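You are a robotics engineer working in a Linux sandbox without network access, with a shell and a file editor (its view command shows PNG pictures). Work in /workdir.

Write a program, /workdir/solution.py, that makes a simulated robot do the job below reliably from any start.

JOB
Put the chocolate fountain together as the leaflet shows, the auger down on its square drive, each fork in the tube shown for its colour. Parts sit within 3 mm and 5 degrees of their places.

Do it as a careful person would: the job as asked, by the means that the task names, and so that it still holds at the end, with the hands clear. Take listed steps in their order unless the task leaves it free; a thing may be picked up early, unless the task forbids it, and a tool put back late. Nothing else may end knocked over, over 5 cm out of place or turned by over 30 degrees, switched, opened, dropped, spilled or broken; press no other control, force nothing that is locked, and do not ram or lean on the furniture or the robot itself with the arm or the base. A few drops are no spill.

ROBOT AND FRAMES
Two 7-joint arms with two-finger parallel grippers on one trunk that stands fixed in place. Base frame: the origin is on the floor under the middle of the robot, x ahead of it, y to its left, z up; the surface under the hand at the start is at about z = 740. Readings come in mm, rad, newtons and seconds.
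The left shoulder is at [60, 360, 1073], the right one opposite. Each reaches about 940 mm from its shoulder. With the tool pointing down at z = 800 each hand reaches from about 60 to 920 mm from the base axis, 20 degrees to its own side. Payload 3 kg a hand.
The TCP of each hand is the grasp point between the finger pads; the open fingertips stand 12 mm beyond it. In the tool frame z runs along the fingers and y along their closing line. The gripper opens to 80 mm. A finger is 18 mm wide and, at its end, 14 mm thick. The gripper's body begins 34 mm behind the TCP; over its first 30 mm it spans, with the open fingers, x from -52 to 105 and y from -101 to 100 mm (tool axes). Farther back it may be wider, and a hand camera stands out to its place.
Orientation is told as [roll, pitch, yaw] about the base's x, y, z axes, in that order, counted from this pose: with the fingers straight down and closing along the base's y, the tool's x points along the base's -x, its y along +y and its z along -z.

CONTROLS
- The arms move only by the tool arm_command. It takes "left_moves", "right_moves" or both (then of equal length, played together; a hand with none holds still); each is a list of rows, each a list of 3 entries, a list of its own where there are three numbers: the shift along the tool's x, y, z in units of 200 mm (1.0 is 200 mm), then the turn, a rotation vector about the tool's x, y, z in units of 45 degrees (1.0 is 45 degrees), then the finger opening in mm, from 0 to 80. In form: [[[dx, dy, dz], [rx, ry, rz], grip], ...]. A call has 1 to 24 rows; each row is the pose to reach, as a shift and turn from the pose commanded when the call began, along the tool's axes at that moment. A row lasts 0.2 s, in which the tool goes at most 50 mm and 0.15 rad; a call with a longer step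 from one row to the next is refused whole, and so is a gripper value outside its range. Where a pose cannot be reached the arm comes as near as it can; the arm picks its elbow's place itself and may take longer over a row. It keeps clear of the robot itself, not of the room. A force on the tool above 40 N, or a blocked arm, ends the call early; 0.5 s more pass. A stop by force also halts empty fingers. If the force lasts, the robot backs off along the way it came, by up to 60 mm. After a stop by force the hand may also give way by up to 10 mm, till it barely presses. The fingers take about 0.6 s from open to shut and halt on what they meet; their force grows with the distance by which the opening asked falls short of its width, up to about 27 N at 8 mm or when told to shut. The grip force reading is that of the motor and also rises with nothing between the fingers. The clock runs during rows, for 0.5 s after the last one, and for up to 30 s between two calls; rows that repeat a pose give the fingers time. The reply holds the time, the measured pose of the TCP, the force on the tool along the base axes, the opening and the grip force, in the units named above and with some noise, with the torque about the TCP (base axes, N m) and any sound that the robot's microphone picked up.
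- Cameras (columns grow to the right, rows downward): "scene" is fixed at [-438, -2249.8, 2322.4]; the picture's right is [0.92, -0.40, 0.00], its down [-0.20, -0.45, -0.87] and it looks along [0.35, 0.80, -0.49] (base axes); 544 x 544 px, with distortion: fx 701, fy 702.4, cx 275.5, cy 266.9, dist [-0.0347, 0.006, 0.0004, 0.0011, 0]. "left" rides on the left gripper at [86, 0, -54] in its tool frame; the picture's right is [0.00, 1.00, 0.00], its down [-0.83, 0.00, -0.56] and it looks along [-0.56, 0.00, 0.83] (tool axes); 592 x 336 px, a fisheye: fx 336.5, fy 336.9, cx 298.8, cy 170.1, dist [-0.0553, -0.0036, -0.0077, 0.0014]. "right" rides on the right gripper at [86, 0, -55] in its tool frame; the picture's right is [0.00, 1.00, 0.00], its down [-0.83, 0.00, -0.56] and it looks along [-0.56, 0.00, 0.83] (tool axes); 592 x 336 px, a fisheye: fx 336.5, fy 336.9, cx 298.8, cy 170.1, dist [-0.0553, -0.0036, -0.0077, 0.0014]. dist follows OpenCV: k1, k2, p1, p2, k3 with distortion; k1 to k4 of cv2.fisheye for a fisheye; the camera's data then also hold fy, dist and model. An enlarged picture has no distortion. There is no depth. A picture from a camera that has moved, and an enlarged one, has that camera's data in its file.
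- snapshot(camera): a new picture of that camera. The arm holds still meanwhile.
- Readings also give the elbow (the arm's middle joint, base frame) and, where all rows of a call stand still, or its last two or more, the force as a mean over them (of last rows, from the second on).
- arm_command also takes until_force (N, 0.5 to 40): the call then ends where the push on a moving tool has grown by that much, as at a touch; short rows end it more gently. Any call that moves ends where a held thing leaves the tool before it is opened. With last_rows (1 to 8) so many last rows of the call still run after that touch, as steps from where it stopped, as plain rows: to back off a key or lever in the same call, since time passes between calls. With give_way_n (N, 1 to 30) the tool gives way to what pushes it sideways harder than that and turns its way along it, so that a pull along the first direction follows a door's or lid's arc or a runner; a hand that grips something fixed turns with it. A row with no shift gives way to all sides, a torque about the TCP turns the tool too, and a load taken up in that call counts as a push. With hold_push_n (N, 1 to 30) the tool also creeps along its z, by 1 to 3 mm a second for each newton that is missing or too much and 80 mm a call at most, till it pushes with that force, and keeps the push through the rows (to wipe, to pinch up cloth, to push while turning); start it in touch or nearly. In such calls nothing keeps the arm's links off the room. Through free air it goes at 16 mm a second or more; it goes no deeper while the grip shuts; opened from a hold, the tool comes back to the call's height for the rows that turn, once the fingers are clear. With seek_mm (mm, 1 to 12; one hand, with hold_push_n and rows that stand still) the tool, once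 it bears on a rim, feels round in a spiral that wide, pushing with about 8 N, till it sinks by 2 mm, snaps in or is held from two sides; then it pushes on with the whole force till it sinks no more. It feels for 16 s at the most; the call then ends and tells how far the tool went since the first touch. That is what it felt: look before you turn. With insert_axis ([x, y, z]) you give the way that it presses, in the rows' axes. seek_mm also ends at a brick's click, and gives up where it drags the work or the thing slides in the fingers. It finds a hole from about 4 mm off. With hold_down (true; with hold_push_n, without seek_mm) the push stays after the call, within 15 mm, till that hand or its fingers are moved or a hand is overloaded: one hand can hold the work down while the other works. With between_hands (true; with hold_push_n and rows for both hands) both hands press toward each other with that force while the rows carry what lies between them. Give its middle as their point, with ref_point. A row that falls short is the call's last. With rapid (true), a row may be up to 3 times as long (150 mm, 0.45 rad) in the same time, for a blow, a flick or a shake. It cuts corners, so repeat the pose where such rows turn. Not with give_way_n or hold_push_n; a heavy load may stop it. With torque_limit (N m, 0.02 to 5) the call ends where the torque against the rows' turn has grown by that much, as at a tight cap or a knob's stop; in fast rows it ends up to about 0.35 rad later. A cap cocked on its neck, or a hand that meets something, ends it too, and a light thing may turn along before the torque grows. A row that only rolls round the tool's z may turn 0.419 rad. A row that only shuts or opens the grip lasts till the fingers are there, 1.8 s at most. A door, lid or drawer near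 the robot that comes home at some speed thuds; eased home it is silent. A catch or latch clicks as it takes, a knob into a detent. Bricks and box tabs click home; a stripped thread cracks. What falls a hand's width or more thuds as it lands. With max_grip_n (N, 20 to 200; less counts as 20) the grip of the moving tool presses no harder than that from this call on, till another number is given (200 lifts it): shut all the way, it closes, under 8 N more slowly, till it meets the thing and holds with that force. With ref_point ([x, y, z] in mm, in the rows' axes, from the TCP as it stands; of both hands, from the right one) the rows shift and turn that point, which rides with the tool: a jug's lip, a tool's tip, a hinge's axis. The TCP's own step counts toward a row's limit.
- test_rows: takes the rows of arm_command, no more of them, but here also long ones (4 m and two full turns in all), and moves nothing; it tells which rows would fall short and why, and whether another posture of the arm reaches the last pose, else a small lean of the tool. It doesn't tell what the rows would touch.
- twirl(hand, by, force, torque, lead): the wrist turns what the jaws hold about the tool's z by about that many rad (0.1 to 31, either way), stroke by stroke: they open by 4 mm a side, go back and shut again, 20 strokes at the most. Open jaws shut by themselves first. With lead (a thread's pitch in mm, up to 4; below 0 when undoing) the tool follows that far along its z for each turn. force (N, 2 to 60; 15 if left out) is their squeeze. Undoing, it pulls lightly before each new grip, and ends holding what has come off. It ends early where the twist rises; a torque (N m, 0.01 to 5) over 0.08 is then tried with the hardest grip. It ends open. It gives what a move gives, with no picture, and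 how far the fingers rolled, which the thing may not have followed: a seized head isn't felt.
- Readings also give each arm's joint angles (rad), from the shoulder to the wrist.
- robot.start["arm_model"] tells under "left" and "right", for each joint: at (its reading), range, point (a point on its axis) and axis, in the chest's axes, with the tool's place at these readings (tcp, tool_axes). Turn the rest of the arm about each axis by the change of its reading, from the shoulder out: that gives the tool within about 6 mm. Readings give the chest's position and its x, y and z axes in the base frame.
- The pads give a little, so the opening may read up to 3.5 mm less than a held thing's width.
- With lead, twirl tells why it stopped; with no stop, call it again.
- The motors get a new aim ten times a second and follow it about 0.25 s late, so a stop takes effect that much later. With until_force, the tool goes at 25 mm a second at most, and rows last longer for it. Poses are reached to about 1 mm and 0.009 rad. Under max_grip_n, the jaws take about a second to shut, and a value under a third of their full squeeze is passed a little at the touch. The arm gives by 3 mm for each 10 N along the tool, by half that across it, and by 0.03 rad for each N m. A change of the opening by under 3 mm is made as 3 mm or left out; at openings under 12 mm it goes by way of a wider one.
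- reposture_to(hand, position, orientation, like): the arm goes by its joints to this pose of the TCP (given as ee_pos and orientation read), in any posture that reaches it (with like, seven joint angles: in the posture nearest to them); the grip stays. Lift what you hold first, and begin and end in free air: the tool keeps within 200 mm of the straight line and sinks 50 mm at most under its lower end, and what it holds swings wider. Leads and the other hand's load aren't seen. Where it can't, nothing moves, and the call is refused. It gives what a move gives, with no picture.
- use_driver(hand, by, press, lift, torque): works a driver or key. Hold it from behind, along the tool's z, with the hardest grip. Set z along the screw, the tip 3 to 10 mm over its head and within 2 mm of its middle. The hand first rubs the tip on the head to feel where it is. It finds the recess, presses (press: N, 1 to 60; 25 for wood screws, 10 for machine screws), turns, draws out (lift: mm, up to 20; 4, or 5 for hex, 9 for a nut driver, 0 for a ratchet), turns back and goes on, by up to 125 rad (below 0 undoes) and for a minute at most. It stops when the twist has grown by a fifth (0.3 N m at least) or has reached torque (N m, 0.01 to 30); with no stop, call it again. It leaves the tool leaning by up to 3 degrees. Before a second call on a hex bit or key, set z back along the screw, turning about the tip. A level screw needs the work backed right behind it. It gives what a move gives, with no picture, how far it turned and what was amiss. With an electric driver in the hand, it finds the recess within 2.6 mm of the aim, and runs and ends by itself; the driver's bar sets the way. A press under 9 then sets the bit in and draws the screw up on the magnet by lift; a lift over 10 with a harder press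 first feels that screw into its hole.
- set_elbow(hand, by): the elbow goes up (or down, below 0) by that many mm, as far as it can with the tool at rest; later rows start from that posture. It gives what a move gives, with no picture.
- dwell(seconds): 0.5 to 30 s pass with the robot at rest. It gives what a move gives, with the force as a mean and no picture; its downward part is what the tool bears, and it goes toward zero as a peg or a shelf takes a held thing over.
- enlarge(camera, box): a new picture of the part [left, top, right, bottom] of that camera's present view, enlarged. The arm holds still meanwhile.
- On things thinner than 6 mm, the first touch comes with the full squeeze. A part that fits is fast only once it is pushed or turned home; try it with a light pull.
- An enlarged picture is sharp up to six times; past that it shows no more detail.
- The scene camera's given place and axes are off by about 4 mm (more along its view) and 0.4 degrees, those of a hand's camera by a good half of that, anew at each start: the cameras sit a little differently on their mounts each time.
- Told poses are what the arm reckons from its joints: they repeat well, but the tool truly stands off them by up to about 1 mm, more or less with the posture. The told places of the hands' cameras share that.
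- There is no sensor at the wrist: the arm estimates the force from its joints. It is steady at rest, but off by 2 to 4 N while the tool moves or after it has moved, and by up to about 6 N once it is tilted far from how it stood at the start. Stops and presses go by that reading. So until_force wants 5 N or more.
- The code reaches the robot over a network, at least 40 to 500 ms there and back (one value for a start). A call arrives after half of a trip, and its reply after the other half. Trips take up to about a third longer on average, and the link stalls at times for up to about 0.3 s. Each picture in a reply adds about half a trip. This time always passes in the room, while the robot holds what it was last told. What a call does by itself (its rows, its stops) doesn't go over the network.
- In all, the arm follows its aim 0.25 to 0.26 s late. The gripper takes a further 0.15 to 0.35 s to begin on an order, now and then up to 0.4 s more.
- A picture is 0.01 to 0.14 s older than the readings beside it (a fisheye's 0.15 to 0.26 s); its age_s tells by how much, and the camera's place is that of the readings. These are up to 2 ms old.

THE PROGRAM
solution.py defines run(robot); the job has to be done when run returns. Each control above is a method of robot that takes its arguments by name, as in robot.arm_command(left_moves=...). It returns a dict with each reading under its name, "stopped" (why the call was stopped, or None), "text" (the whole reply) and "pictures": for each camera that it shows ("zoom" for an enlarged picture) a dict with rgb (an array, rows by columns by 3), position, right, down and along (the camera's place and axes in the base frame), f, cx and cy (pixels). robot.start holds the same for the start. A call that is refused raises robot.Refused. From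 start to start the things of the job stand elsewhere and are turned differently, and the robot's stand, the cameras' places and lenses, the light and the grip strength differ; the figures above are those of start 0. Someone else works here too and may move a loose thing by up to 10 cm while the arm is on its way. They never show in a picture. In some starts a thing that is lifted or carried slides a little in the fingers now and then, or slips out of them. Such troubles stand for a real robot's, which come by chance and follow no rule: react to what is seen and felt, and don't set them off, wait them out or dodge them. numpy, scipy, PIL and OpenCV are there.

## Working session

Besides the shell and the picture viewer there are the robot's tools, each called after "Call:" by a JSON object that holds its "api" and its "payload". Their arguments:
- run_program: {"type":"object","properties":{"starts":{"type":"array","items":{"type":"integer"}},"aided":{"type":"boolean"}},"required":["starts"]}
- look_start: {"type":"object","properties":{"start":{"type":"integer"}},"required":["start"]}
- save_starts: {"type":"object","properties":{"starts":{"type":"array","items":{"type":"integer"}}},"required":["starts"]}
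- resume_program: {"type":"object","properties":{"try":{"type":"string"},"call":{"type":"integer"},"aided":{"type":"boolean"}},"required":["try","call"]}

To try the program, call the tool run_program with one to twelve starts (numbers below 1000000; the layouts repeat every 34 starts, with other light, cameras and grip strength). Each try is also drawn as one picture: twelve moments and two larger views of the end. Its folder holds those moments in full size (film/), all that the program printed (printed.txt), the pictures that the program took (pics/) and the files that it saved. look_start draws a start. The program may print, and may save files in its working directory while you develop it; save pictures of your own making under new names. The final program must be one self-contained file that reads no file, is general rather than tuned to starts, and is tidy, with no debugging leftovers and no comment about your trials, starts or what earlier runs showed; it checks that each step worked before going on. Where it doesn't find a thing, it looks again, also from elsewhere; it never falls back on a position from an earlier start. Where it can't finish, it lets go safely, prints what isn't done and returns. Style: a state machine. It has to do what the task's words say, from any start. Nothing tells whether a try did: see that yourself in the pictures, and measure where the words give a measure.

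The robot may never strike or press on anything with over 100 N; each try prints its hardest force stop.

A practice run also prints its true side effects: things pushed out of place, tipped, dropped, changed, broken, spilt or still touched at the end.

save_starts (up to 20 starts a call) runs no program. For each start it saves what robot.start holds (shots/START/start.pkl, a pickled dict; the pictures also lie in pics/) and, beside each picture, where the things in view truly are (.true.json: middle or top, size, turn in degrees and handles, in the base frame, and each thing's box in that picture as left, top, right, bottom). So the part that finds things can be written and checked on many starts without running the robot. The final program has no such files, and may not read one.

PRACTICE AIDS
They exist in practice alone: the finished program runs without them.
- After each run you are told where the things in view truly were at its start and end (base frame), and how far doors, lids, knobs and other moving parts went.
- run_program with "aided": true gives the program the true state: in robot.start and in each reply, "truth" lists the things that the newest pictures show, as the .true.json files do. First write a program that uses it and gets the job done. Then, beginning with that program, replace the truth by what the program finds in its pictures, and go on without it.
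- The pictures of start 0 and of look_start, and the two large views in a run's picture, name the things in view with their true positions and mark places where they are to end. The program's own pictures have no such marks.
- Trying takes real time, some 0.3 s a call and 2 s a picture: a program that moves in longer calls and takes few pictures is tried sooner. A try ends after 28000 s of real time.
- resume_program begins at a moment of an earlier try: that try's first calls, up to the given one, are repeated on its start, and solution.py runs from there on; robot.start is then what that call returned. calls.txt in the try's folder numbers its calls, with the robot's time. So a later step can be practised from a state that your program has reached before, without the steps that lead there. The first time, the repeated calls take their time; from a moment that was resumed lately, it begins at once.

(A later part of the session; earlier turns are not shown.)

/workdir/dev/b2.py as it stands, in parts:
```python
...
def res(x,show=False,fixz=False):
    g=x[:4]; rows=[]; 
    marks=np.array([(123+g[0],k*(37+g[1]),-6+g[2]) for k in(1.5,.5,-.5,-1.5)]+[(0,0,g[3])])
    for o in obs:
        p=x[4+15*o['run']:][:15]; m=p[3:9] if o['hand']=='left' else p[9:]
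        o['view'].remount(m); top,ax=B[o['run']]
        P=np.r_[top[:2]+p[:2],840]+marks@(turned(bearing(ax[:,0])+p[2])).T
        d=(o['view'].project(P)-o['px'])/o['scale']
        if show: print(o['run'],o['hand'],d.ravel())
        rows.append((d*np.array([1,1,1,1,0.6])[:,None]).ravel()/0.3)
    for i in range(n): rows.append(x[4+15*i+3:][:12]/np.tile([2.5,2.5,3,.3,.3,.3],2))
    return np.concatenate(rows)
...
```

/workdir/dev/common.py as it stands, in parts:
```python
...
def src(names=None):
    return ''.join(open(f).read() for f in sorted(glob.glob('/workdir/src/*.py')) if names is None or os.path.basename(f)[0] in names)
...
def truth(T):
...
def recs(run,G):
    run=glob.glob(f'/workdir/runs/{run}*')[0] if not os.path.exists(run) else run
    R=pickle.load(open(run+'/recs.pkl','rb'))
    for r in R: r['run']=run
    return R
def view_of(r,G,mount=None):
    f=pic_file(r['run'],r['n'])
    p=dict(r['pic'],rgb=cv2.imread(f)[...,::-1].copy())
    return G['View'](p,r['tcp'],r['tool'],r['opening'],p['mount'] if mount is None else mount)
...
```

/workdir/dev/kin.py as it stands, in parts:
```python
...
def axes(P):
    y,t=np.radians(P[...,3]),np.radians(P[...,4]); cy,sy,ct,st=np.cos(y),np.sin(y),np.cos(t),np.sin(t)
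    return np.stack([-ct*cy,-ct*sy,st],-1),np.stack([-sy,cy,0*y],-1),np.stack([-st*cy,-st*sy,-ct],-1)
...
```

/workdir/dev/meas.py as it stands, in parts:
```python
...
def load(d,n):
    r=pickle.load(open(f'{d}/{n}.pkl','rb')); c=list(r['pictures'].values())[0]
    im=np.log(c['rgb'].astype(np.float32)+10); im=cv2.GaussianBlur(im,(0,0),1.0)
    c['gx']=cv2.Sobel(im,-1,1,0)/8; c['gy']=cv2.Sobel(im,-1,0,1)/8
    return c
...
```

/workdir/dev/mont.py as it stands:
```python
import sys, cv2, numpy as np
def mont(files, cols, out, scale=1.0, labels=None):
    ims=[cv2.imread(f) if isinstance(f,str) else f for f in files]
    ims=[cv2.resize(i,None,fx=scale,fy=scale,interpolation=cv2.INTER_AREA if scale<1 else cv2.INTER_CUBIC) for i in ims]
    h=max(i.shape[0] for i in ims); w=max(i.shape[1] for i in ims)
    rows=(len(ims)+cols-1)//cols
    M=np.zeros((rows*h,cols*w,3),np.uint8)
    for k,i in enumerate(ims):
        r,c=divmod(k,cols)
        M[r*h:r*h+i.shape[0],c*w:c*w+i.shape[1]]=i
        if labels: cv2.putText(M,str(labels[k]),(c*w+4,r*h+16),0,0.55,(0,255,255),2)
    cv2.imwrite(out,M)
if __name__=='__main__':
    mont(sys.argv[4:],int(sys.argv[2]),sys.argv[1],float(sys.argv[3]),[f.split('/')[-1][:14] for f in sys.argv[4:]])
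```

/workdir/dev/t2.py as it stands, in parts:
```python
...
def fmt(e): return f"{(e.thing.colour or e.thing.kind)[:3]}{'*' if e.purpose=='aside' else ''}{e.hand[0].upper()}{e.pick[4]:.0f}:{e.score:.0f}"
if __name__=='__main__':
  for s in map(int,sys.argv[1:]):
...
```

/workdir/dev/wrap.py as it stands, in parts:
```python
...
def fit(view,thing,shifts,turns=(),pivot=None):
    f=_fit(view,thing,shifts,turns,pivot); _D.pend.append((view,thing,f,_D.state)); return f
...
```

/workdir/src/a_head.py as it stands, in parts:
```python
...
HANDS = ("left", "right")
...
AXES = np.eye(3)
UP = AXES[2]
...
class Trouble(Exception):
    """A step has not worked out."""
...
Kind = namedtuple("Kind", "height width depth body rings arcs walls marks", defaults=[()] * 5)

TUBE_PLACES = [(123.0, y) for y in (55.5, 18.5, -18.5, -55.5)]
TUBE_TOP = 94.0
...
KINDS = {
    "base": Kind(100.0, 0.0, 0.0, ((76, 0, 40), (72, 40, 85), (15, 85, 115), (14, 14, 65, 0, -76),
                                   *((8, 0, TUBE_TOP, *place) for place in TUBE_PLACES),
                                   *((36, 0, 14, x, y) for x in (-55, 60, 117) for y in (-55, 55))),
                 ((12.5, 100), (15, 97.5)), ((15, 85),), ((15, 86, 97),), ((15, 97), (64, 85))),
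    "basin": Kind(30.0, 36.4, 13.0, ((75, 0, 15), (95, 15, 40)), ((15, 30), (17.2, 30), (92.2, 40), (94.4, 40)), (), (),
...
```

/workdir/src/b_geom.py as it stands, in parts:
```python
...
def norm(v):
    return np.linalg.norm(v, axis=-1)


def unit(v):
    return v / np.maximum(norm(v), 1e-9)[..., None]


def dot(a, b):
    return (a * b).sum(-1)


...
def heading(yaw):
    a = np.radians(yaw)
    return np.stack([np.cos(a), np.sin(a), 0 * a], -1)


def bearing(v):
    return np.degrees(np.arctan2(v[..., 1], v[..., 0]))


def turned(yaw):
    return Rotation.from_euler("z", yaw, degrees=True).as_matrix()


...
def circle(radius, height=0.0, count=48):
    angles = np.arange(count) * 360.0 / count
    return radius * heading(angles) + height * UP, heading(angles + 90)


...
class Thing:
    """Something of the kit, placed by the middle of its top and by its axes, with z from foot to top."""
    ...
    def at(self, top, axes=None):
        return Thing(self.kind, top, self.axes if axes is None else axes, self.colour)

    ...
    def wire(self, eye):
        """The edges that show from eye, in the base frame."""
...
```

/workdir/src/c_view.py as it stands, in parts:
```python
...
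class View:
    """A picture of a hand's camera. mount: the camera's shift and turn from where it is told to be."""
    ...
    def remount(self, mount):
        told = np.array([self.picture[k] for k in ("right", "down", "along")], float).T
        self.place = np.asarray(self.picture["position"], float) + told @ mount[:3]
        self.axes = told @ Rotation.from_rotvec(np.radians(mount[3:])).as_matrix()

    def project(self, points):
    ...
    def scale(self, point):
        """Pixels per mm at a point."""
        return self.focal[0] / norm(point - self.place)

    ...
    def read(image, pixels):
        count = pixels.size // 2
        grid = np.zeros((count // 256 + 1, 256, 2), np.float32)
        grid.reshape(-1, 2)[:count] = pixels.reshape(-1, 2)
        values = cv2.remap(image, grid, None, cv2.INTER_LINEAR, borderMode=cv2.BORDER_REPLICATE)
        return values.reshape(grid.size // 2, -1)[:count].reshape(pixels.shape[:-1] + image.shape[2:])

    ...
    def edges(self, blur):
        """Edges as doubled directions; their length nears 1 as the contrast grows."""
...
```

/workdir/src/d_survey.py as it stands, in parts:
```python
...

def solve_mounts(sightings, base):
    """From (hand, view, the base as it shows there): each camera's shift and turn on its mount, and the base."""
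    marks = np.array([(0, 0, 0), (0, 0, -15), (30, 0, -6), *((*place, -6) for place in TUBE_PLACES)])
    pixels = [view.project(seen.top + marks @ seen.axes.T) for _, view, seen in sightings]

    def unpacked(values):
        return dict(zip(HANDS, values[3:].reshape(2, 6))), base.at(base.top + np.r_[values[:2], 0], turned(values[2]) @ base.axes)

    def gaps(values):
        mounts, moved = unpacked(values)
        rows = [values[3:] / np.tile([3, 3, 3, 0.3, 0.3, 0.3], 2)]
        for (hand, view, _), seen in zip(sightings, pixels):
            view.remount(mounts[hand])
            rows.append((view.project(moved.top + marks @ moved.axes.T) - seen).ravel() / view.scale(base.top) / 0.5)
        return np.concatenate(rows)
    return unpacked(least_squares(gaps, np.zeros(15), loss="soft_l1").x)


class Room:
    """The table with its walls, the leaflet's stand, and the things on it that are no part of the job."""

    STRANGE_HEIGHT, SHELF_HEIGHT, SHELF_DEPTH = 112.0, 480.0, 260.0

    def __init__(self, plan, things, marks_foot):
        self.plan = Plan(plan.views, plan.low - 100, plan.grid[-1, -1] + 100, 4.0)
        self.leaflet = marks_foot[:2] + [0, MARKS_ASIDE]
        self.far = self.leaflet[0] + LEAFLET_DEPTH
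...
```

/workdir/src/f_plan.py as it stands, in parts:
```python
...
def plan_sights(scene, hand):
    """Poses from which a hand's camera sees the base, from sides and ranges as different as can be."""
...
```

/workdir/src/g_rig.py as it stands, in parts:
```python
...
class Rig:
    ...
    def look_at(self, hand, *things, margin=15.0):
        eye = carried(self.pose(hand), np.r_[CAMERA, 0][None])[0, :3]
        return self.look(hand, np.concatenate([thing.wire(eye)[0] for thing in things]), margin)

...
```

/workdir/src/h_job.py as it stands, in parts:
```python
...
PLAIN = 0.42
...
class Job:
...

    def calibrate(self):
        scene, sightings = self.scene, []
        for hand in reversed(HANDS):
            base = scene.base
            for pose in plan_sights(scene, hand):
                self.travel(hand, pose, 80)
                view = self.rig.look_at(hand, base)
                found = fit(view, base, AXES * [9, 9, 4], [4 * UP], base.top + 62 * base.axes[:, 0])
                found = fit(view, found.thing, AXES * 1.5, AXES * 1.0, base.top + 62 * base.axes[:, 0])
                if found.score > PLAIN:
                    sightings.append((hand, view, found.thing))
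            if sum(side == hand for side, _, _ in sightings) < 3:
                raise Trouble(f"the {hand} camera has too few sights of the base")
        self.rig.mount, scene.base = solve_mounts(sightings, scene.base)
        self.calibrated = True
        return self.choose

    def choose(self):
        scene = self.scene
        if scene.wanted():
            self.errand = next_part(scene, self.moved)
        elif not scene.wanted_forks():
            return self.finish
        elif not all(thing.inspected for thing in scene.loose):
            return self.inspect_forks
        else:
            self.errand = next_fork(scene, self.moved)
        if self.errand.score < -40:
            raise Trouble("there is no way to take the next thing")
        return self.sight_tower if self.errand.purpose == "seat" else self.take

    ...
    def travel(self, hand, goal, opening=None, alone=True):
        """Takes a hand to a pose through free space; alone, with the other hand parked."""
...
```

View /workdir/v/a.png

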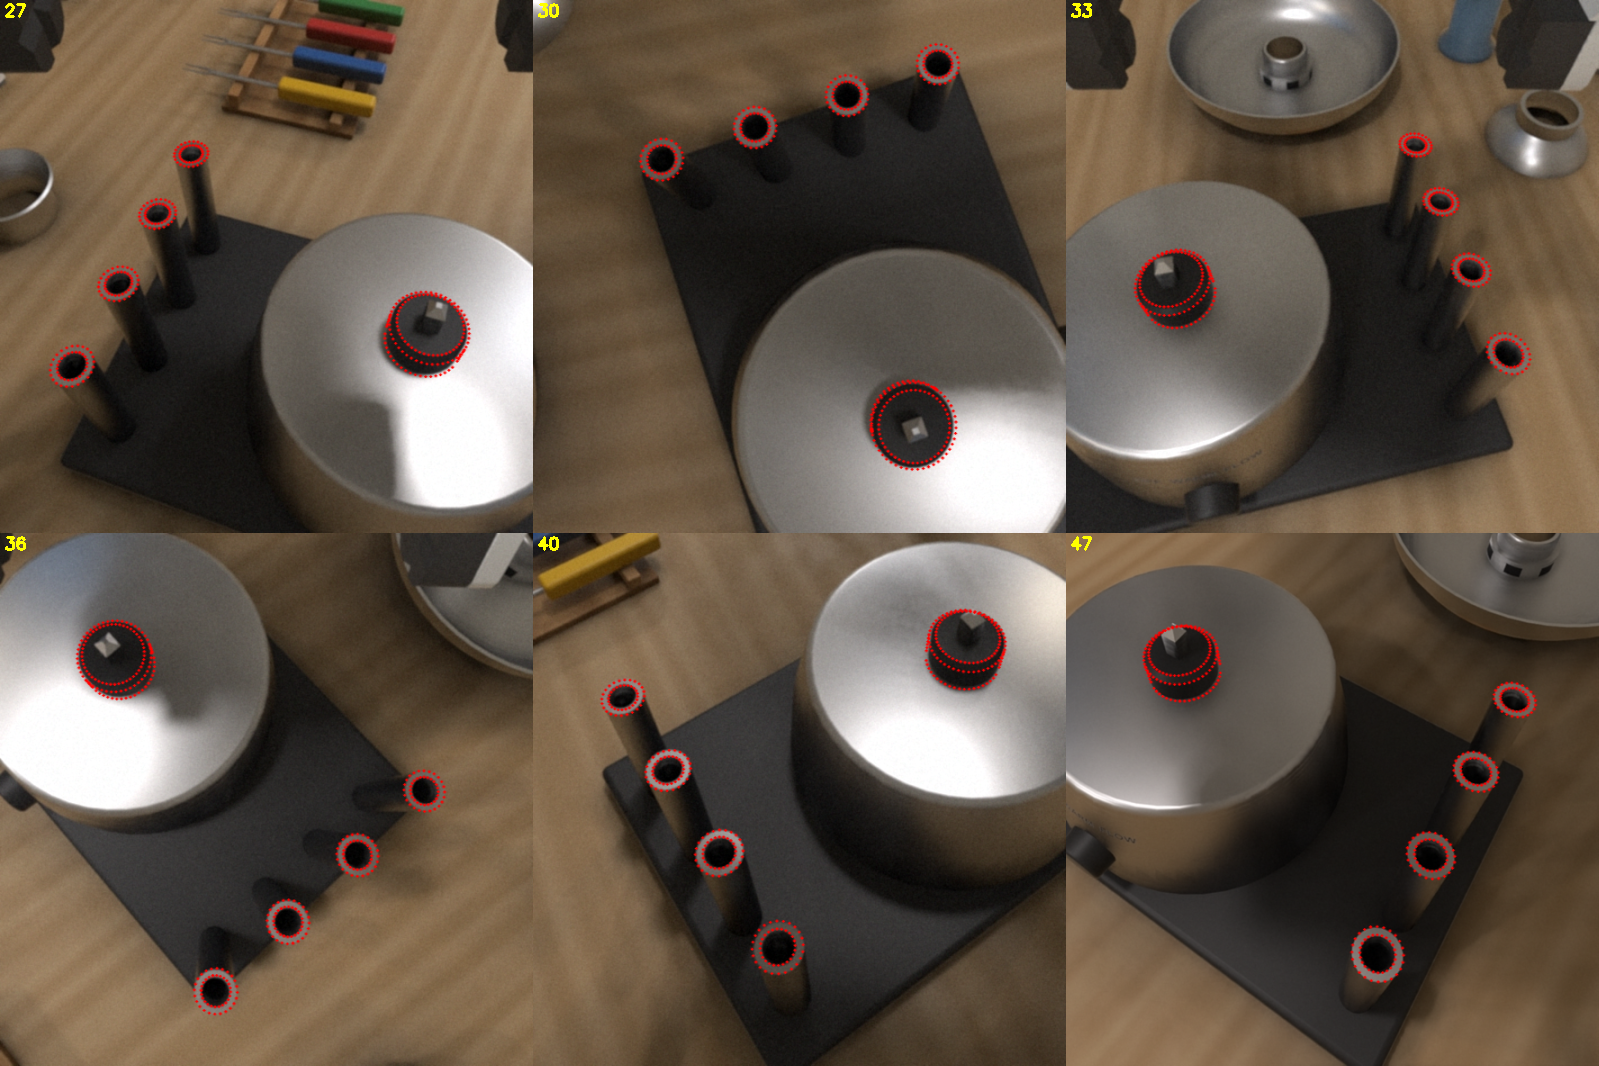

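```bash
cd /workdir; sed -i 's/TUBE_PLACES = \[(123.0, y) for y in (55.5, 18.5, -18.5, -55.5)\]/TUBE_PLACES = [(126.0, y) for y in (57.0, 19.0, -19.0, -57.0)]/' src/a_head.py
cat > dev/b1.py <<'EOF'
from common import *
exec(src('abcd'))
runs=['017_start0','018_start0','018_start10','018_start18','018_start29']
obs=[]; ims=[]
for ri,run in enumerate(runs):
    for r in recs(run,globals()):
        if r['state']!='calibrate' or r['score']<0.42: continue
        v=view_of(r,globals(),np.zeros(6)); b=Thing(*r['found']); px=[];sc=[];dz=[]
        piv=b.top+62*b.axes[:,0]
        b=fit(v,b,AXES*[4,4,7],[2*UP],piv).thing; F=fit(v,b,AXES*1.5,AXES*1.,piv); b=F.thing
        for p in TUBE_PLACES:
            t=Thing('tube',b.top+b.axes@np.r_[p,-6]); f=fit(v,t,AXES[:2]*1.5); px.append(v.project(f.thing.top)); sc.append(f.score)
        K=KINDS['base']; KINDS['spigot']=Kind(100.,0,0,(),K.rings,K.arcs,K.walls)
        f=fit(v,Thing('spigot',b.top),AXES[:2]*2.5); px.append(v.project(f.thing.top)); sc.append(f.score)
        if ri==4:
            c=px[-1]; im=cv2.resize(np.ascontiguousarray(v.rgb[...,::-1]),None,fx=1,fy=1); x,y=c.astype(int)
            im=np.clip((im/255.)**0.6*255,0,255).astype(np.uint8)
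            im=cv2.resize(im[max(y-60,0):y+60,max(x-60,0):x+60],None,fx=3,fy=3,interpolation=cv2.INTER_CUBIC)
            for p in (v.project(f.thing.wire(v.place)[0])-[max(x-60,0),max(y-60,0)])*3+1: cv2.circle(im,(int(p[0]*8),int(p[1]*8)),8,(0,0,255),-1,cv2.LINE_AA,3)
            ims.append(np.ascontiguousarray(im[::-1,::-1]))
        obs.append(dict(run=ri,hand=r['pic']['hand'],r={k:r[k] for k in r if k!='pic'},pic={k:x for k,x in r['pic'].items()},px=np.array(px),sc=np.array(sc),base=(b.top,b.axes),scale=v.scale(b.top)))
pickle.dump(obs,open('v/obs.pkl','wb')); mont(ims,5,'v/a.png',1.)
EOF
python dev/b1.py; sed -i 's/(123+g\[0\],k\*(37+g\[1\])/(126+g[0],k*(38+g[1])/' dev/b2.py; python dev/b2.py | tail -36
```

```text
2 right [ 0.28 -0.52  0.1  -0.94  0.03 -1.33 -0.03 -1.85  0.73 -1.96]
2 right [ 0.34  0.51  0.33  0.28  0.15  0.02  0.01 -0.18  1.03 -0.23]
2 right [-0.38  0.67 -0.07  0.21  0.17  0.06  0.34  0.17  0.36  1.31]
2 right [-0.82 -0.12 -0.19  0.03  0.24  0.33  0.64  0.56 -0.51  1.08]
2 right [-1.07 -0.23 -1.28 -0.13 -1.47 -0.   -1.76  0.11 -1.96 -1.17]
2 left [ 0.61 -0.17  0.31 -0.18  0.04 -0.17 -0.14 -0.13  0.36 -1.21]
2 left [-0.08  0.77 -0.05  0.52  0.01  0.21  0.1  -0.1   1.24  0.54]
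2 left [-0.05  0.32  0.21  0.36  0.6   0.31  0.93  0.34  0.25  1.39]
2 left [-0.31 -0.49 -0.34 -0.13 -0.34  0.17 -0.45  0.54 -1.52 -0.09]
2 left [ 0.4  -0.86  0.04 -0.56 -0.22 -0.25 -0.43  0.   -0.98 -0.96]
3 right [0.11 0.51 0.13 0.34 0.18 0.33 0.17 0.09 0.63 0.5 ]
3 right [-0.09 -0.02 -0.07  0.08  0.03  0.07  0.11  0.18 -0.27  0.41]
3 right [-0.13 -0.09 -0.08  0.03 -0.01  0.26  0.13  0.61 -0.81  0.13]
3 right [ 0.11 -0.37  0.01 -0.36 -0.17 -0.22 -0.33 -0.15 -0.3  -0.67]
3 right [ 0.16 -0.09  0.04 -0.2  -0.01 -0.2  -0.28 -0.25  0.15 -0.46]
3 left [ 0.13  0.28  0.15  0.17  0.27  0.09  0.52 -0.12  0.5   0.2 ]
3 left [-0.37  0.06 -0.13  0.09  0.03  0.12  0.25  0.11 -0.06  0.51]
3 left [-0.27 -0.19 -0.28 -0.07 -0.35 -0.09 -0.32  0.01 -1.05  0.28]
3 left [ 0.16 -0.18  0.04  0.02 -0.01  0.07 -0.07  0.13 -0.57 -0.18]
3 left [ 0.14 -0.1   0.06 -0.12 -0.04 -0.21 -0.17 -0.35  0.59 -0.3 ]
4 right [ 0.    0.39  0.12  0.23  0.2   0.05  0.25 -0.23  1.09  1.02]
4 right [-0.18 -0.27 -0.03 -0.12  0.11 -0.07  0.05  0.   -0.46  0.38]
4 right [-0.28 -0.04 -0.33  0.03 -0.38  0.22 -0.4   0.29 -1.41 -0.08]
4 right [ 0.24 -0.27  0.01 -0.48  0.01 -0.61 -0.06 -0.49 -0.05 -1.43]
4 right [ 0.06  0.5   0.15  0.34  0.12  0.14 -0.04 -0.22  0.66  0.25]
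4 left [-0.19  0.16 -0.08  0.17 -0.05  0.12  0.03  0.23 -0.14  0.43]
4 left [-0.25 -0.08 -0.19  0.08 -0.17  0.17 -0.05  0.33 -0.6   0.26]
4 left [ 0.05 -0.34 -0.01 -0.15 -0.1  -0.01 -0.22 -0.03 -0.25 -0.29]
4 left [ 0.26  0.2   0.1   0.13  0.03  0.06 -0.04 -0.16  0.56 -0.38]
4 left [ 0.21 -0.22  0.31 -0.39  0.37 -0.45  0.39 -0.54  0.62  0.08]
geom dx,dpitch,dz,bossz [ 0.1   0.04  0.28 -0.07] [0.31 0.09 0.14 0.27]
[ 0.71 -0.6 ] -0.17 [-0.03 -0.49  1.11  0.06 -0.17  0.07] [ 1.15  0.77 -7.32  0.26 -0.2  -0.22] [0.44 0.49 0.66 0.1  0.1  0.21]
[ 0.68 -0.56] -0.16 [-0.23 -0.49  1.12  0.07 -0.14  0.07] [ 0.98  0.96 -7.36  0.3  -0.16 -0.2 ] [0.43 0.46 0.66 0.09 0.1  0.21]
[ 1.23 -0.88] 0.08 [ 3.18  0.33 -1.76  0.01 -0.06 -0.4 ] [ 0.23  4.91 -3.93  0.59  0.27  0.5 ] [0.65 0.62 0.69 0.13 0.13 0.36]
[0.03 2.  ] -0.35 [ 2.45  0.41 -1.56 -0.24  0.16 -0.09] [-1.8   1.83 -2.05 -0.16  0.13 -0.05] [0.5  0.44 0.63 0.09 0.11 0.2 ]
[-0.59  0.77] -0.38 [ 1.28 -0.23  1.95 -0.03  0.06 -0.16] [-1.69  0.82 -3.19  0.14  0.25  0.07] [0.41 0.45 0.62 0.1  0.09 0.2 ]
```

View /workdir/v/a.png

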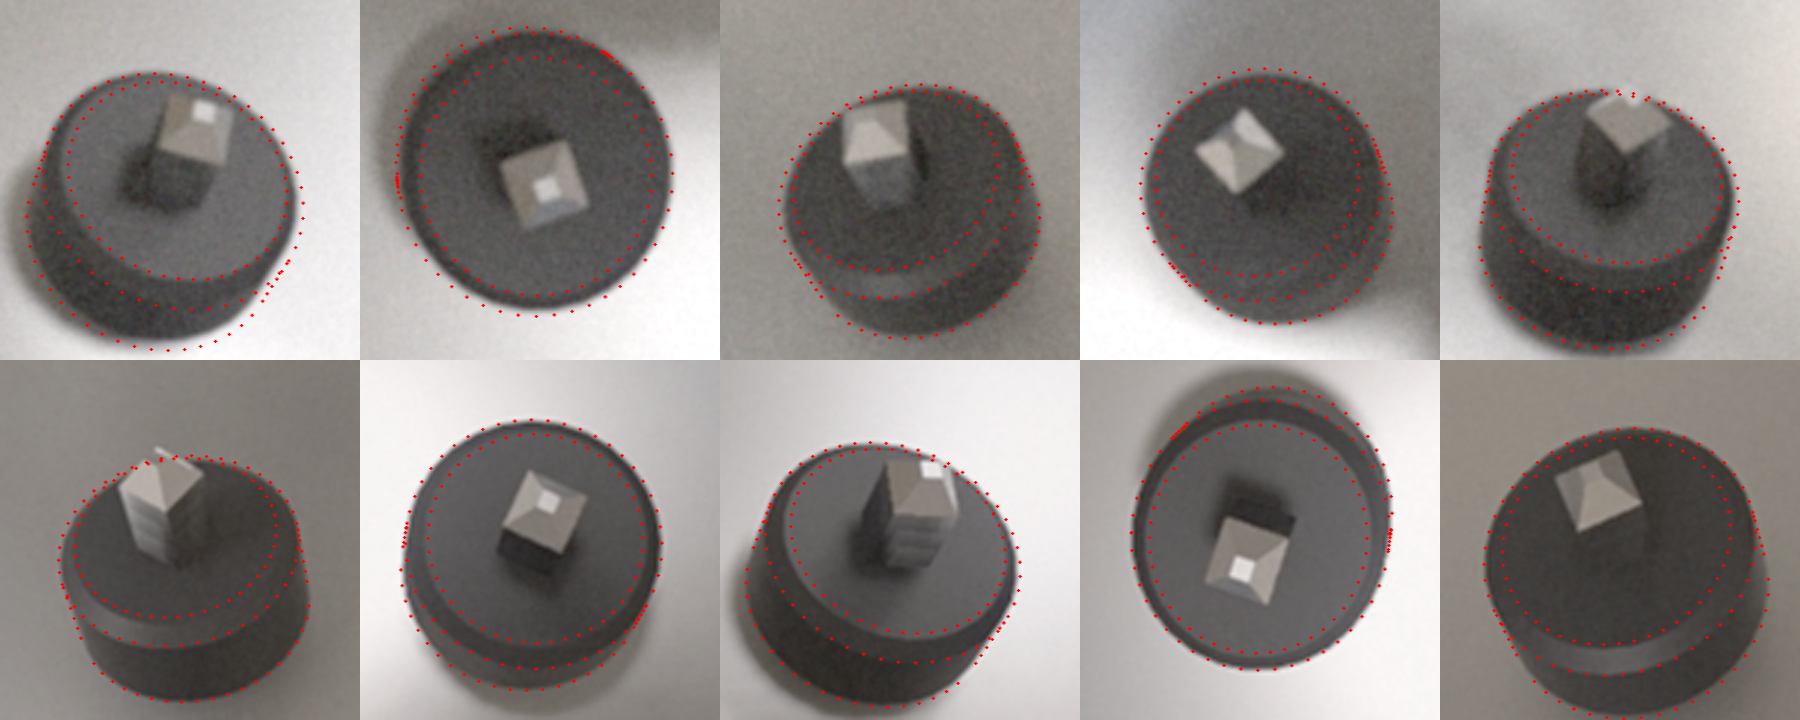

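```bash
cd /workdir; sed -i 's/((12.5, 100), (15, 97.5)), ((15, 85),), ((15, 86, 97),)/((12.4, 100), (14.4, 97)), ((14.4, 85),), ((14.4, 86, 96),)/' src/a_head.py; python dev/b1.py
cat > dev/b2.py <<'EOF'
from common import *
exec(src('abcd'))
np.set_printoptions(suppress=True,precision=2,linewidth=200)
obs=pickle.load(open('v/obs.pkl','rb'))
for o in obs:
    o['view']=View(dict(o['pic'],rgb=np.zeros((8,8,3),np.uint8)),o['r']['tcp'],o['r']['tool'],80,np.zeros(6)); o['f']=o['view'].focal.copy()
marks=np.array([(126,k*38,-6) for k in(1.5,.5,-.5,-1.5)]+[(0,0,0)])
def res(x,O,sig,show=False):
    rows=[x[3:]/np.tile(sig,2)]; top,ax=O[0]['base']
    for o in O:
        p=x[3:].reshape(2,-1)[HANDS.index(o['hand'])]; v=o['view']
        v.remount(p[:6]); v.focal=o['f']*(1+p[6]/100)
        P=np.r_[top[:2]+x[:2],840]+marks@(turned(bearing(ax[:,0])+x[2])).T
        P=v.tcp+(P+p[7:10]-v.tcp)@Rotation.from_rotvec(p[10:13],degrees=True).as_matrix()
        d=(v.project(P)-o['px'])/o['scale']
        if show: print('   ',o['hand'],d.ravel())
        rows.append((d*np.array([1,1,1,1,0.7])[:,None]).ravel()/0.25)
    return np.concatenate(rows)
e=1e-3
for run in range(1,5):
  O=[o for o in obs if o['run']==run]
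  for name,sig in (('mount',[2.5,2.5,3,.3,.3,.3,e,e,e,e,e,e,e]),('+f',[2.5,2.5,3,.3,.3,.3,1,e,e,e,e,e,e]),('+off',[2.5,2.5,3,.3,.3,.3,e,1,1,1,e,e,e]),('+tilt',[2.5,2.5,3,.3,.3,.3,e,1,1,1,.2,.2,.2])):
    s=least_squares(res,np.zeros(29),args=(O,np.array(sig)),x_scale=np.r_[1,1,.3,np.tile(sig,2)]); x=s.x; t=truth(O[0]['pic']['truth'])['base'][0]
    print(run,name,'rms',round(np.sqrt(np.mean(s.fun[26:]**2))*.25,2),O[0]['base'][0][:2]+x[:2]-t[:2],*[p[np.array(sig)>e] for p in x[3:].reshape(2,-1)])
  if run==2: res(x,O,np.array(sig),True)
EOF
python dev/b2.py
```

```text
1 mount rms 0.27 [ 0.55 -0.6 ] [-0.25 -0.26  1.17  0.13 -0.13  0.07] [ 1.06  0.8  -7.08  0.29 -0.19 -0.19]
1 +f rms 0.27 [ 0.55 -0.6 ] [-0.25 -0.26  1.3   0.13 -0.13  0.07 -0.06] [ 1.05  0.79 -7.    0.28 -0.19 -0.19 -0.03]
1 +off rms 0.17 [ 0.6  -0.58] [-0.61 -0.13  0.08  0.11 -0.03 -0.02 -0.42 -0.15  0.48] [ 0.26 -0.1  -5.92  0.14 -0.02 -0.07  0.42  0.15 -0.41]
1 +tilt rms 0.13 [ 1.12 -1.03] [-0.47 -0.27  0.16  0.06 -0.08  0.06 -0.49 -0.14  0.34 -0.15 -0.15  0.06] [ 0.21 -0.52 -5.3   0.12 -0.02 -0.06  0.49  0.14 -1.16 -0.13 -0.2  -0.01]
2 mount rms 0.59 [ 1.12 -0.92] [ 2.72  0.18 -1.51 -0.01  0.05 -0.48] [ 0.99  4.01 -3.97  0.42  0.08  0.41]
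2 +f rms 0.58 [ 1.11 -0.93] [ 2.56  0.1   1.38 -0.01  0.08 -0.46 -1.27] [ 0.98  3.82 -2.79  0.38  0.09  0.4  -0.53]
2 +off rms 0.19 [ 1.16 -1.12] [ 3.76  0.68 -1.84  0.03 -0.22  0.04 -0.08  1.15  0.52] [ 2.21  2.31 -4.18  0.04 -0.15 -0.05  0.08 -1.15  0.13]
2 +tilt rms 0.17 [ 1.29 -0.83] [ 3.82  0.65 -1.88  0.02 -0.24  0.1  -0.24  0.96  0.54  0.03  0.    0.1 ] [ 2.42  2.33 -4.01  0.05 -0.2  -0.14  0.24 -0.96 -0.13  0.15 -0.11 -0.05]
    right [ 0.27 -0.27  0.13 -0.21  0.07 -0.09  0.06 -0.05  0.39  0.26]
    right [-0.01 -0.1  -0.01 -0.03 -0.08 -0.02 -0.05 -0.05 -0.53  0.36]
    right [-0.29  0.06 -0.12 -0.06 -0.04 -0.09  0.01  0.03 -0.33  0.35]
    right [ 0.12 -0.18  0.2  -0.04  0.21  0.12  0.24  0.05 -0.08  0.51]
    right [-0.11 -0.07 -0.1  -0.07 -0.03 -0.03  0.01  0.03 -0.18  0.68]
    left [-0.29 -0.1  -0.21 -0.07 -0.15 -0.05 -0.05  0.01  0.02  0.72]
    left [-0.06  0.06 -0.12  0.06 -0.14  0.   -0.1  -0.02  0.42  0.26]
    left [ 0.11 -0.01  0.1   0.02  0.17 -0.06  0.11 -0.05  0.13  0.63]
    left [ 0.02  0.02 -0.   -0.01  0.06 -0.1   0.04 -0.08 -0.49  0.3 ]
    left [ 0.2  -0.1   0.08 -0.19  0.04 -0.2   0.05 -0.23  0.03  0.56]
3 mount rms 0.27 [0.13 1.92] [ 2.3   0.26 -1.47 -0.25  0.19 -0.12] [-1.97  1.88 -1.73 -0.14  0.17 -0.1 ]
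3 +f rms 0.26 [0.13 1.91] [ 2.32  0.33 -1.77 -0.24  0.19 -0.14  0.13] [-2.05  1.8  -1.06 -0.16  0.19 -0.11 -0.3 ]
3 +off rms 0.17 [0.18 1.98] [ 2.67  0.86 -2.28 -0.13  0.11 -0.15  0.4   0.09  0.08] [-1.8   1.62 -0.66 -0.15  0.13  0.05 -0.4  -0.09 -0.39]
3 +tilt rms 0.13 [-0.17  2.59] [ 2.63  0.75 -1.92 -0.11  0.12 -0.16  0.45  0.02 -0.37  0.13  0.14 -0.15] [-1.49  2.   -0.67 -0.08  0.04  0.19 -0.45 -0.02 -0.46  0.17  0.14  0.01]
4 mount rms 0.3 [-0.51  0.77] [ 1.25 -0.51  2.19 -0.08  0.06 -0.1 ] [-1.92  0.39 -2.69  0.08  0.29  0.1 ]
4 +f rms 0.29 [-0.52  0.71] [ 1.23 -0.23  0.44 -0.01  0.07 -0.14  0.78] [-1.93  0.37 -3.86  0.07  0.3   0.05  0.51]
4 +off rms 0.15 [-0.52  0.79] [ 0.84  0.67  0.82  0.11  0.13  0.11  0.44 -0.22  0.72] [-1.2   0.3  -1.23  0.14  0.14 -0.   -0.44  0.22 -0.78]
4 +tilt rms 0.11 [-1.23  0.86] [ 0.81  0.15  1.63  0.08  0.14  0.04  0.29 -0.31 -0.28 -0.04  0.28 -0.13] [-1.04  0.53 -1.5   0.16  0.12 -0.04 -0.29  0.31 -0.57  0.02  0.16 -0.11]
```

```bash
cd /workdir; python - <<'EOF'
import re
p='src/d_survey.py'; s=open(p).read()
a=s.index('def solve_mounts'); b=s.index('class Room')
s=s[:a]+'''def solve_mount(sightings, base):
    """From pairs of a view and the base as it shows there: the camera's shift and turn on its mount, and the base."""
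    marks = np.array([(0, 0, 0), *((*place, TUBE_TOP - base.shape.height) for place in TUBE_PLACES)])
    pixels = [view.project(seen.top + marks @ seen.axes.T) for view, seen in sightings]

    def gaps(values):
        points = base.top + values[6:9] + marks @ (turned(values[9]) @ base.axes).T
        rows = [values / [2.5, 2.5, 4, 0.25, 0.25, 0.25, 50, 50, 0.6, 20]]
        for (view, _), seen in zip(sightings, pixels):
            view.remount(values[:6])
            rows.append((view.project(points) - seen).ravel() / view.scale(base.top) / 0.4)
        return np.concatenate(rows)
    values = least_squares(gaps, np.zeros(10), loss="soft_l1").x
    return values[:6], base.at(base.top + np.r_[values[6:8], 0], turned(values[9]) @ base.axes)


'''+s[b:]
open(p,'w').write(s)
p='src/h_job.py'; s=open(p).read()
a=s.index('    def calibrate'); b=s.index('    def choose')
s=s[:a]+'''    def calibrate(self):
        """Finds how each hand's camera sits on its mount, from several sights of the base."""
        rig, scene = self.rig, self.scene
        for hand in reversed(HANDS):
            sightings, middle = [], scene.base.top + 62 * scene.base.axes[:, 0]
            for pose in plan_sights(scene, hand):
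                self.travel(hand, pose, 80)
                view = rig.look_at(hand, scene.base)
                found = fit(view, scene.base, AXES * [10, 10, 8], [4 * UP], middle)
                found = fit(view, found.thing, AXES * 1.5, AXES * 1.0, middle)
                if found.score > PLAIN:
                    sightings.append((view, found.thing))
            if len(sightings) < 3:
                raise Trouble(f"the {hand} camera has too few sights of the base")
            rig.mount[hand], scene.base = solve_mount(sightings, scene.base)
        self.calibrated = True
        return self.choose

'''+s[b:]
open(p,'w').write(s)
EOF
cat > dev/b3.py <<'EOF'
from common import *
exec(src('abcd'))
np.set_printoptions(suppress=True,precision=2,linewidth=200)
M={}
for run in ['017_start0','018_start0','018_start10','018_start18','018_start29']:
    R=recs(run,globals())
    for hand in HANDS:
        S=[]
        for r in R:
            if r['state']=='calibrate' and r['pic']['hand']==hand:
                v=view_of(r,globals(),np.zeros(6)); b=Thing(*r['guess']); mid=b.top+62*b.axes[:,0]
                f=fit(v,b,AXES*[10,10,8],[4*UP],mid); f=fit(v,f.thing,AXES*1.5,AXES*1.,mid); S.append((v,f.thing)); sc=f.score
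        m,bb=solve_mount(S,b); M[run,hand]=m; print(run,hand,m,bb.top[:2]-truth(r['pic']['truth'] or S[0][0].picture['truth']).get('base',[bb.top])[0][:2],round(sc,2))
pickle.dump(M,open('v/mounts.pkl','wb'))
EOF
python dev/b3.py
cat > dev/p1.py <<'EOF'
from common import *
exec(src('abcd'))
np.set_printoptions(suppress=True,precision=1,linewidth=200)
M=pickle.load(open('v/mounts.pkl','rb'))
def views(kind):
    for run in ['018_start0','018_start10','018_start18','018_start29']:
        for r in recs(run,globals()):
            if r['state']=='collect' and r['guess'][0]==kind: yield r,view_of(r,globals(),M[run,r['pic']['hand']]),Thing(*r['guess'])
def rz(v,th,rs,zs):
    E=v.edges(0.12*v.scale(th.top)); eye=bearing(v.place-th.top); out=[]
    for A in (eye+np.arange(-75,76,5.),eye+180+np.arange(-75,76,5.)):
        P=th.foot+rs[None,:,None,None]*heading(A)+zs[:,None,None,None]*UP
        px=v.project(P); n=unit(v.project(P+0.1*heading(A+90))-px)[...,::-1]*[1,-1]
        out.append(dot(v.read(E,px),np.stack([n[...,0]**2-n[...,1]**2,2*n[...,0]*n[...,1]],-1)).mean(-1))
    return np.array(out)
if __name__=='__main__':
    ims=[]
    for a in sys.argv[1:]:
        kind,r0,r1,z0,z1=a.split(','); r0,r1,z0,z1=map(float,(r0,r1,z0,z1)); st=max(r1-r0,(z1-z0))/220
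        rs,zs=np.arange(r0,r1,st),np.arange(z1,z0,-st); acc=[]
        for r,v,th in views(kind):
            f=fit(v,th,AXES*[16,16,0.3]); t=min(truth(r['pic']['truth']).get(kind,[np.zeros(4)]),key=lambda t:norm(t[:2]-th.top[:2]))
            print(kind,r['run'][-2:],r['n'],round(f.score,2),f.thing.top[:2]-t[:2],end=' | ')
            if f.score>0.35: acc.append(rz(v,f.thing,rs,zs))
        print(); A=np.mean(acc,0)
        for k in (0,1):
            im=cv2.applyColorMap(np.clip(A[k]*330,0,255).astype(np.uint8),cv2.COLORMAP_INFERNO); im=cv2.resize(im,None,fx=2,fy=2); im=cv2.copyMakeBorder(im,0,450-im.shape[0],0,450-im.shape[1],0)
            K=KINDS[kind]; P=lambda r,z:(int((r-r0)/st*2+.5),int((z1-z)/st*2+.5))
            for r,z in K.rings+K.arcs: cv2.circle(im,P(r,z),4,(0,255,0),1)
            g=5 if st<0.25 else 10
            for r in np.arange(np.ceil(r0/g)*g,r1,g): cv2.putText(im,'|%d'%r,(P(r,0)[0],12),0,.35,(255,255,255))
            for z in np.arange(np.ceil(z0/g)*g,z1,g): cv2.putText(im,'_%d'%z,(0,P(0,z)[1]),0,.35,(255,255,255))
            ims.append(im)
    mont(ims,4,'v/a.png',1.)
EOF
python dev/p1.py basin,8,45,-3,34 basin,65,102,10,47 riser,8,45,34,72 riser,8,45,-3,42
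```

```text
017_start0 left [-0.46  0.06 -0.09  0.07 -0.05 -0.  ] [ 0.38 -0.67] 0.77
017_start0 right [ 0.69 -0.21 -5.96  0.06 -0.12  0.02] [ 1.07 -0.5 ] 0.79
018_start0 left [-0.55  0.12  0.21  0.11 -0.04 -0.02] [ 0.35 -0.83] 0.77
018_start0 right [ 0.55  0.11 -6.01  0.12 -0.08  0.  ] [ 1.04 -0.58] 0.79
018_start10 left [ 3.98  0.87 -2.28  0.04 -0.26 -0.02] [ 1.07 -0.23] 0.79
018_start10 right [ 1.97  2.22 -3.72  0.04 -0.1  -0.  ] [ 1.4  -2.52] 0.76
018_start18 left [ 2.83  0.72 -1.8  -0.16  0.06 -0.05] [0.46 2.12] 0.75
018_start18 right [-1.75  1.58 -0.06 -0.13  0.12  0.02] [-0.36  2.04] 0.79
018_start29 left [0.93 0.72 0.97 0.09 0.12 0.06] [-0.2   0.49] 0.76
018_start29 right [-1.02  0.24 -1.1   0.13  0.09 -0.02] [-0.98  1.  ] 0.78
basin t0 74 0.74 [-0.5  0.2] | basin t0 77 0.74 [ 0.  -0.1] | basin 29 79 0.75 [ 0.9 -1.1] | 
basin t0 74 0.74 [-0.5  0.2] | basin t0 77 0.74 [ 0.  -0.1] | basin 29 79 0.75 [ 0.9 -1.1] | 
riser 10 130 0.56 [-0.1 -0.6] | riser 10 134 0.7 [-0.2 -0.8] | riser 10 138 0.72 [-0.4 -1. ] | riser 18 147 0.67 [-0.8 -0.6] | riser 18 151 0.72 [ 0.1 -1.2] | riser 18 154 0.74 [ 0.6 -1.4] | 
riser 10 130 0.56 [-0.1 -0.6] | riser 10 134 0.7 [-0.2 -0.8] | riser 10 138 0.72 [-0.4 -1. ] | riser 18 147 0.67 [-0.8 -0.6] | riser 18 151 0.72 [ 0.1 -1.2] | riser 18 154 0.74 [ 0.6 -1.4] | 
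```

View /workdir/v/a.png

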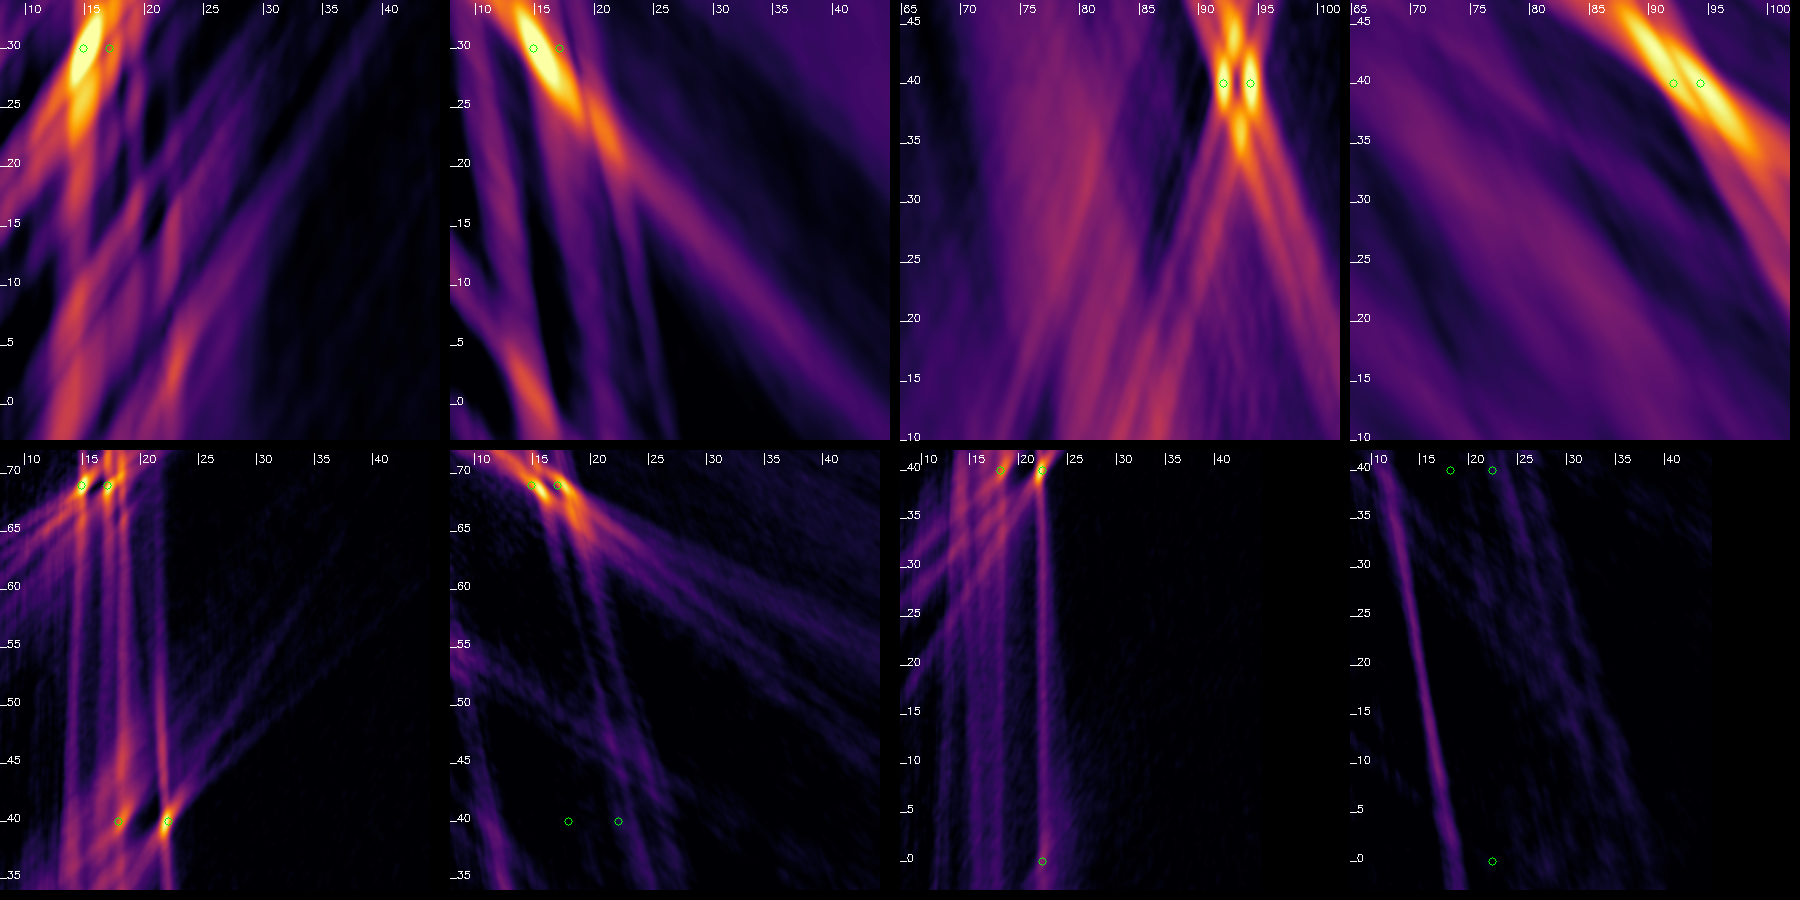

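```bash
cd /workdir; python dev/p1.py large,12,72,-5,42 medium,12,60,-5,40 small,12,48,-5,38 crown,12,40,-4,37 pot,8,40,45,80 pot,8,40,-4,30 | cut -c1-400
```

```text
large 10 82 0.69 [0.7 1.1] | large 29 86 0.7 [0.8 0.6] | large 29 89 0.7 [1. 1.] | 
medium 18 119 0.65 [ 1.  -0.8] | medium 18 123 0.73 [ 1.3 -0.7] | medium 18 126 0.75 [ 1.8 -1. ] | 
small t0 100 0.56 [-0.9 -0.5] | small t0 106 0.76 [ 0.4 -0.5] | small t0 111 0.78 [-0.2  1.1] | small 10 106 0.56 [0.2 0.4] | small 10 113 0.77 [0.8 1.1] | small 10 116 0.79 [0.9 1.4] | small 18 103 0.6 [0.9 0.3] | small 18 110 0.74 [0.5 0.7] | small 18 113 0.77 [0.6 0.8] | small 29 109 0.57 [-0.  -0.4] | small 29 116 0.76 [ 1.2 -0.2] | small 29 119 0.79 [0.9 0.1] | 
crown t0 89 0.66 [-0.8  0.1] | crown t0 92 0.68 [-0.1  0. ] | crown t0 95 0.61 [ 0.3 -0.3] | crown 10 91 0.7 [ 0.  -1.2] | crown 10 96 0.62 [-0.1 -1. ] | crown 10 99 0.53 [-0.1 -0.6] | crown 18 87 0.61 [-0.3  0.7] | crown 18 93 0.61 [-0. -0.] | crown 18 96 0.32 [-0.   0.1] | crown 29 95 0.64 [-0.4 -0.3] | crown 29 99 0.54 [-0.  -0.8] | crown 29 102 0.52 [-0.4 -0.7] | 
pot 10 169 0.68 [-0.2 -0.1] | pot 10 172 0.64 [ 1.3 -0.2] | pot 18 184 0.6 [0.9 1.1] | pot 18 189 0.69 [1.4 0.2] | pot 18 192 0.69 [1.3 0.3] | pot 29 139 0.68 [ 0.5 -0.9] | pot 29 142 0.68 [ 1.2 -1.2] | 
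pot 10 169 0.68 [-0.2 -0.1] | pot 10 172 0.64 [ 1.3 -0.2] | pot 18 184 0.6 [0.9 1.1] | pot 18 189 0.69 [1.4 0.2] | pot 18 192 0.69 [1.3 0.3] | pot 29 139 0.68 [ 0.5 -0.9] | pot 29 142 0.68 [ 1.2 -1.2] | 
```

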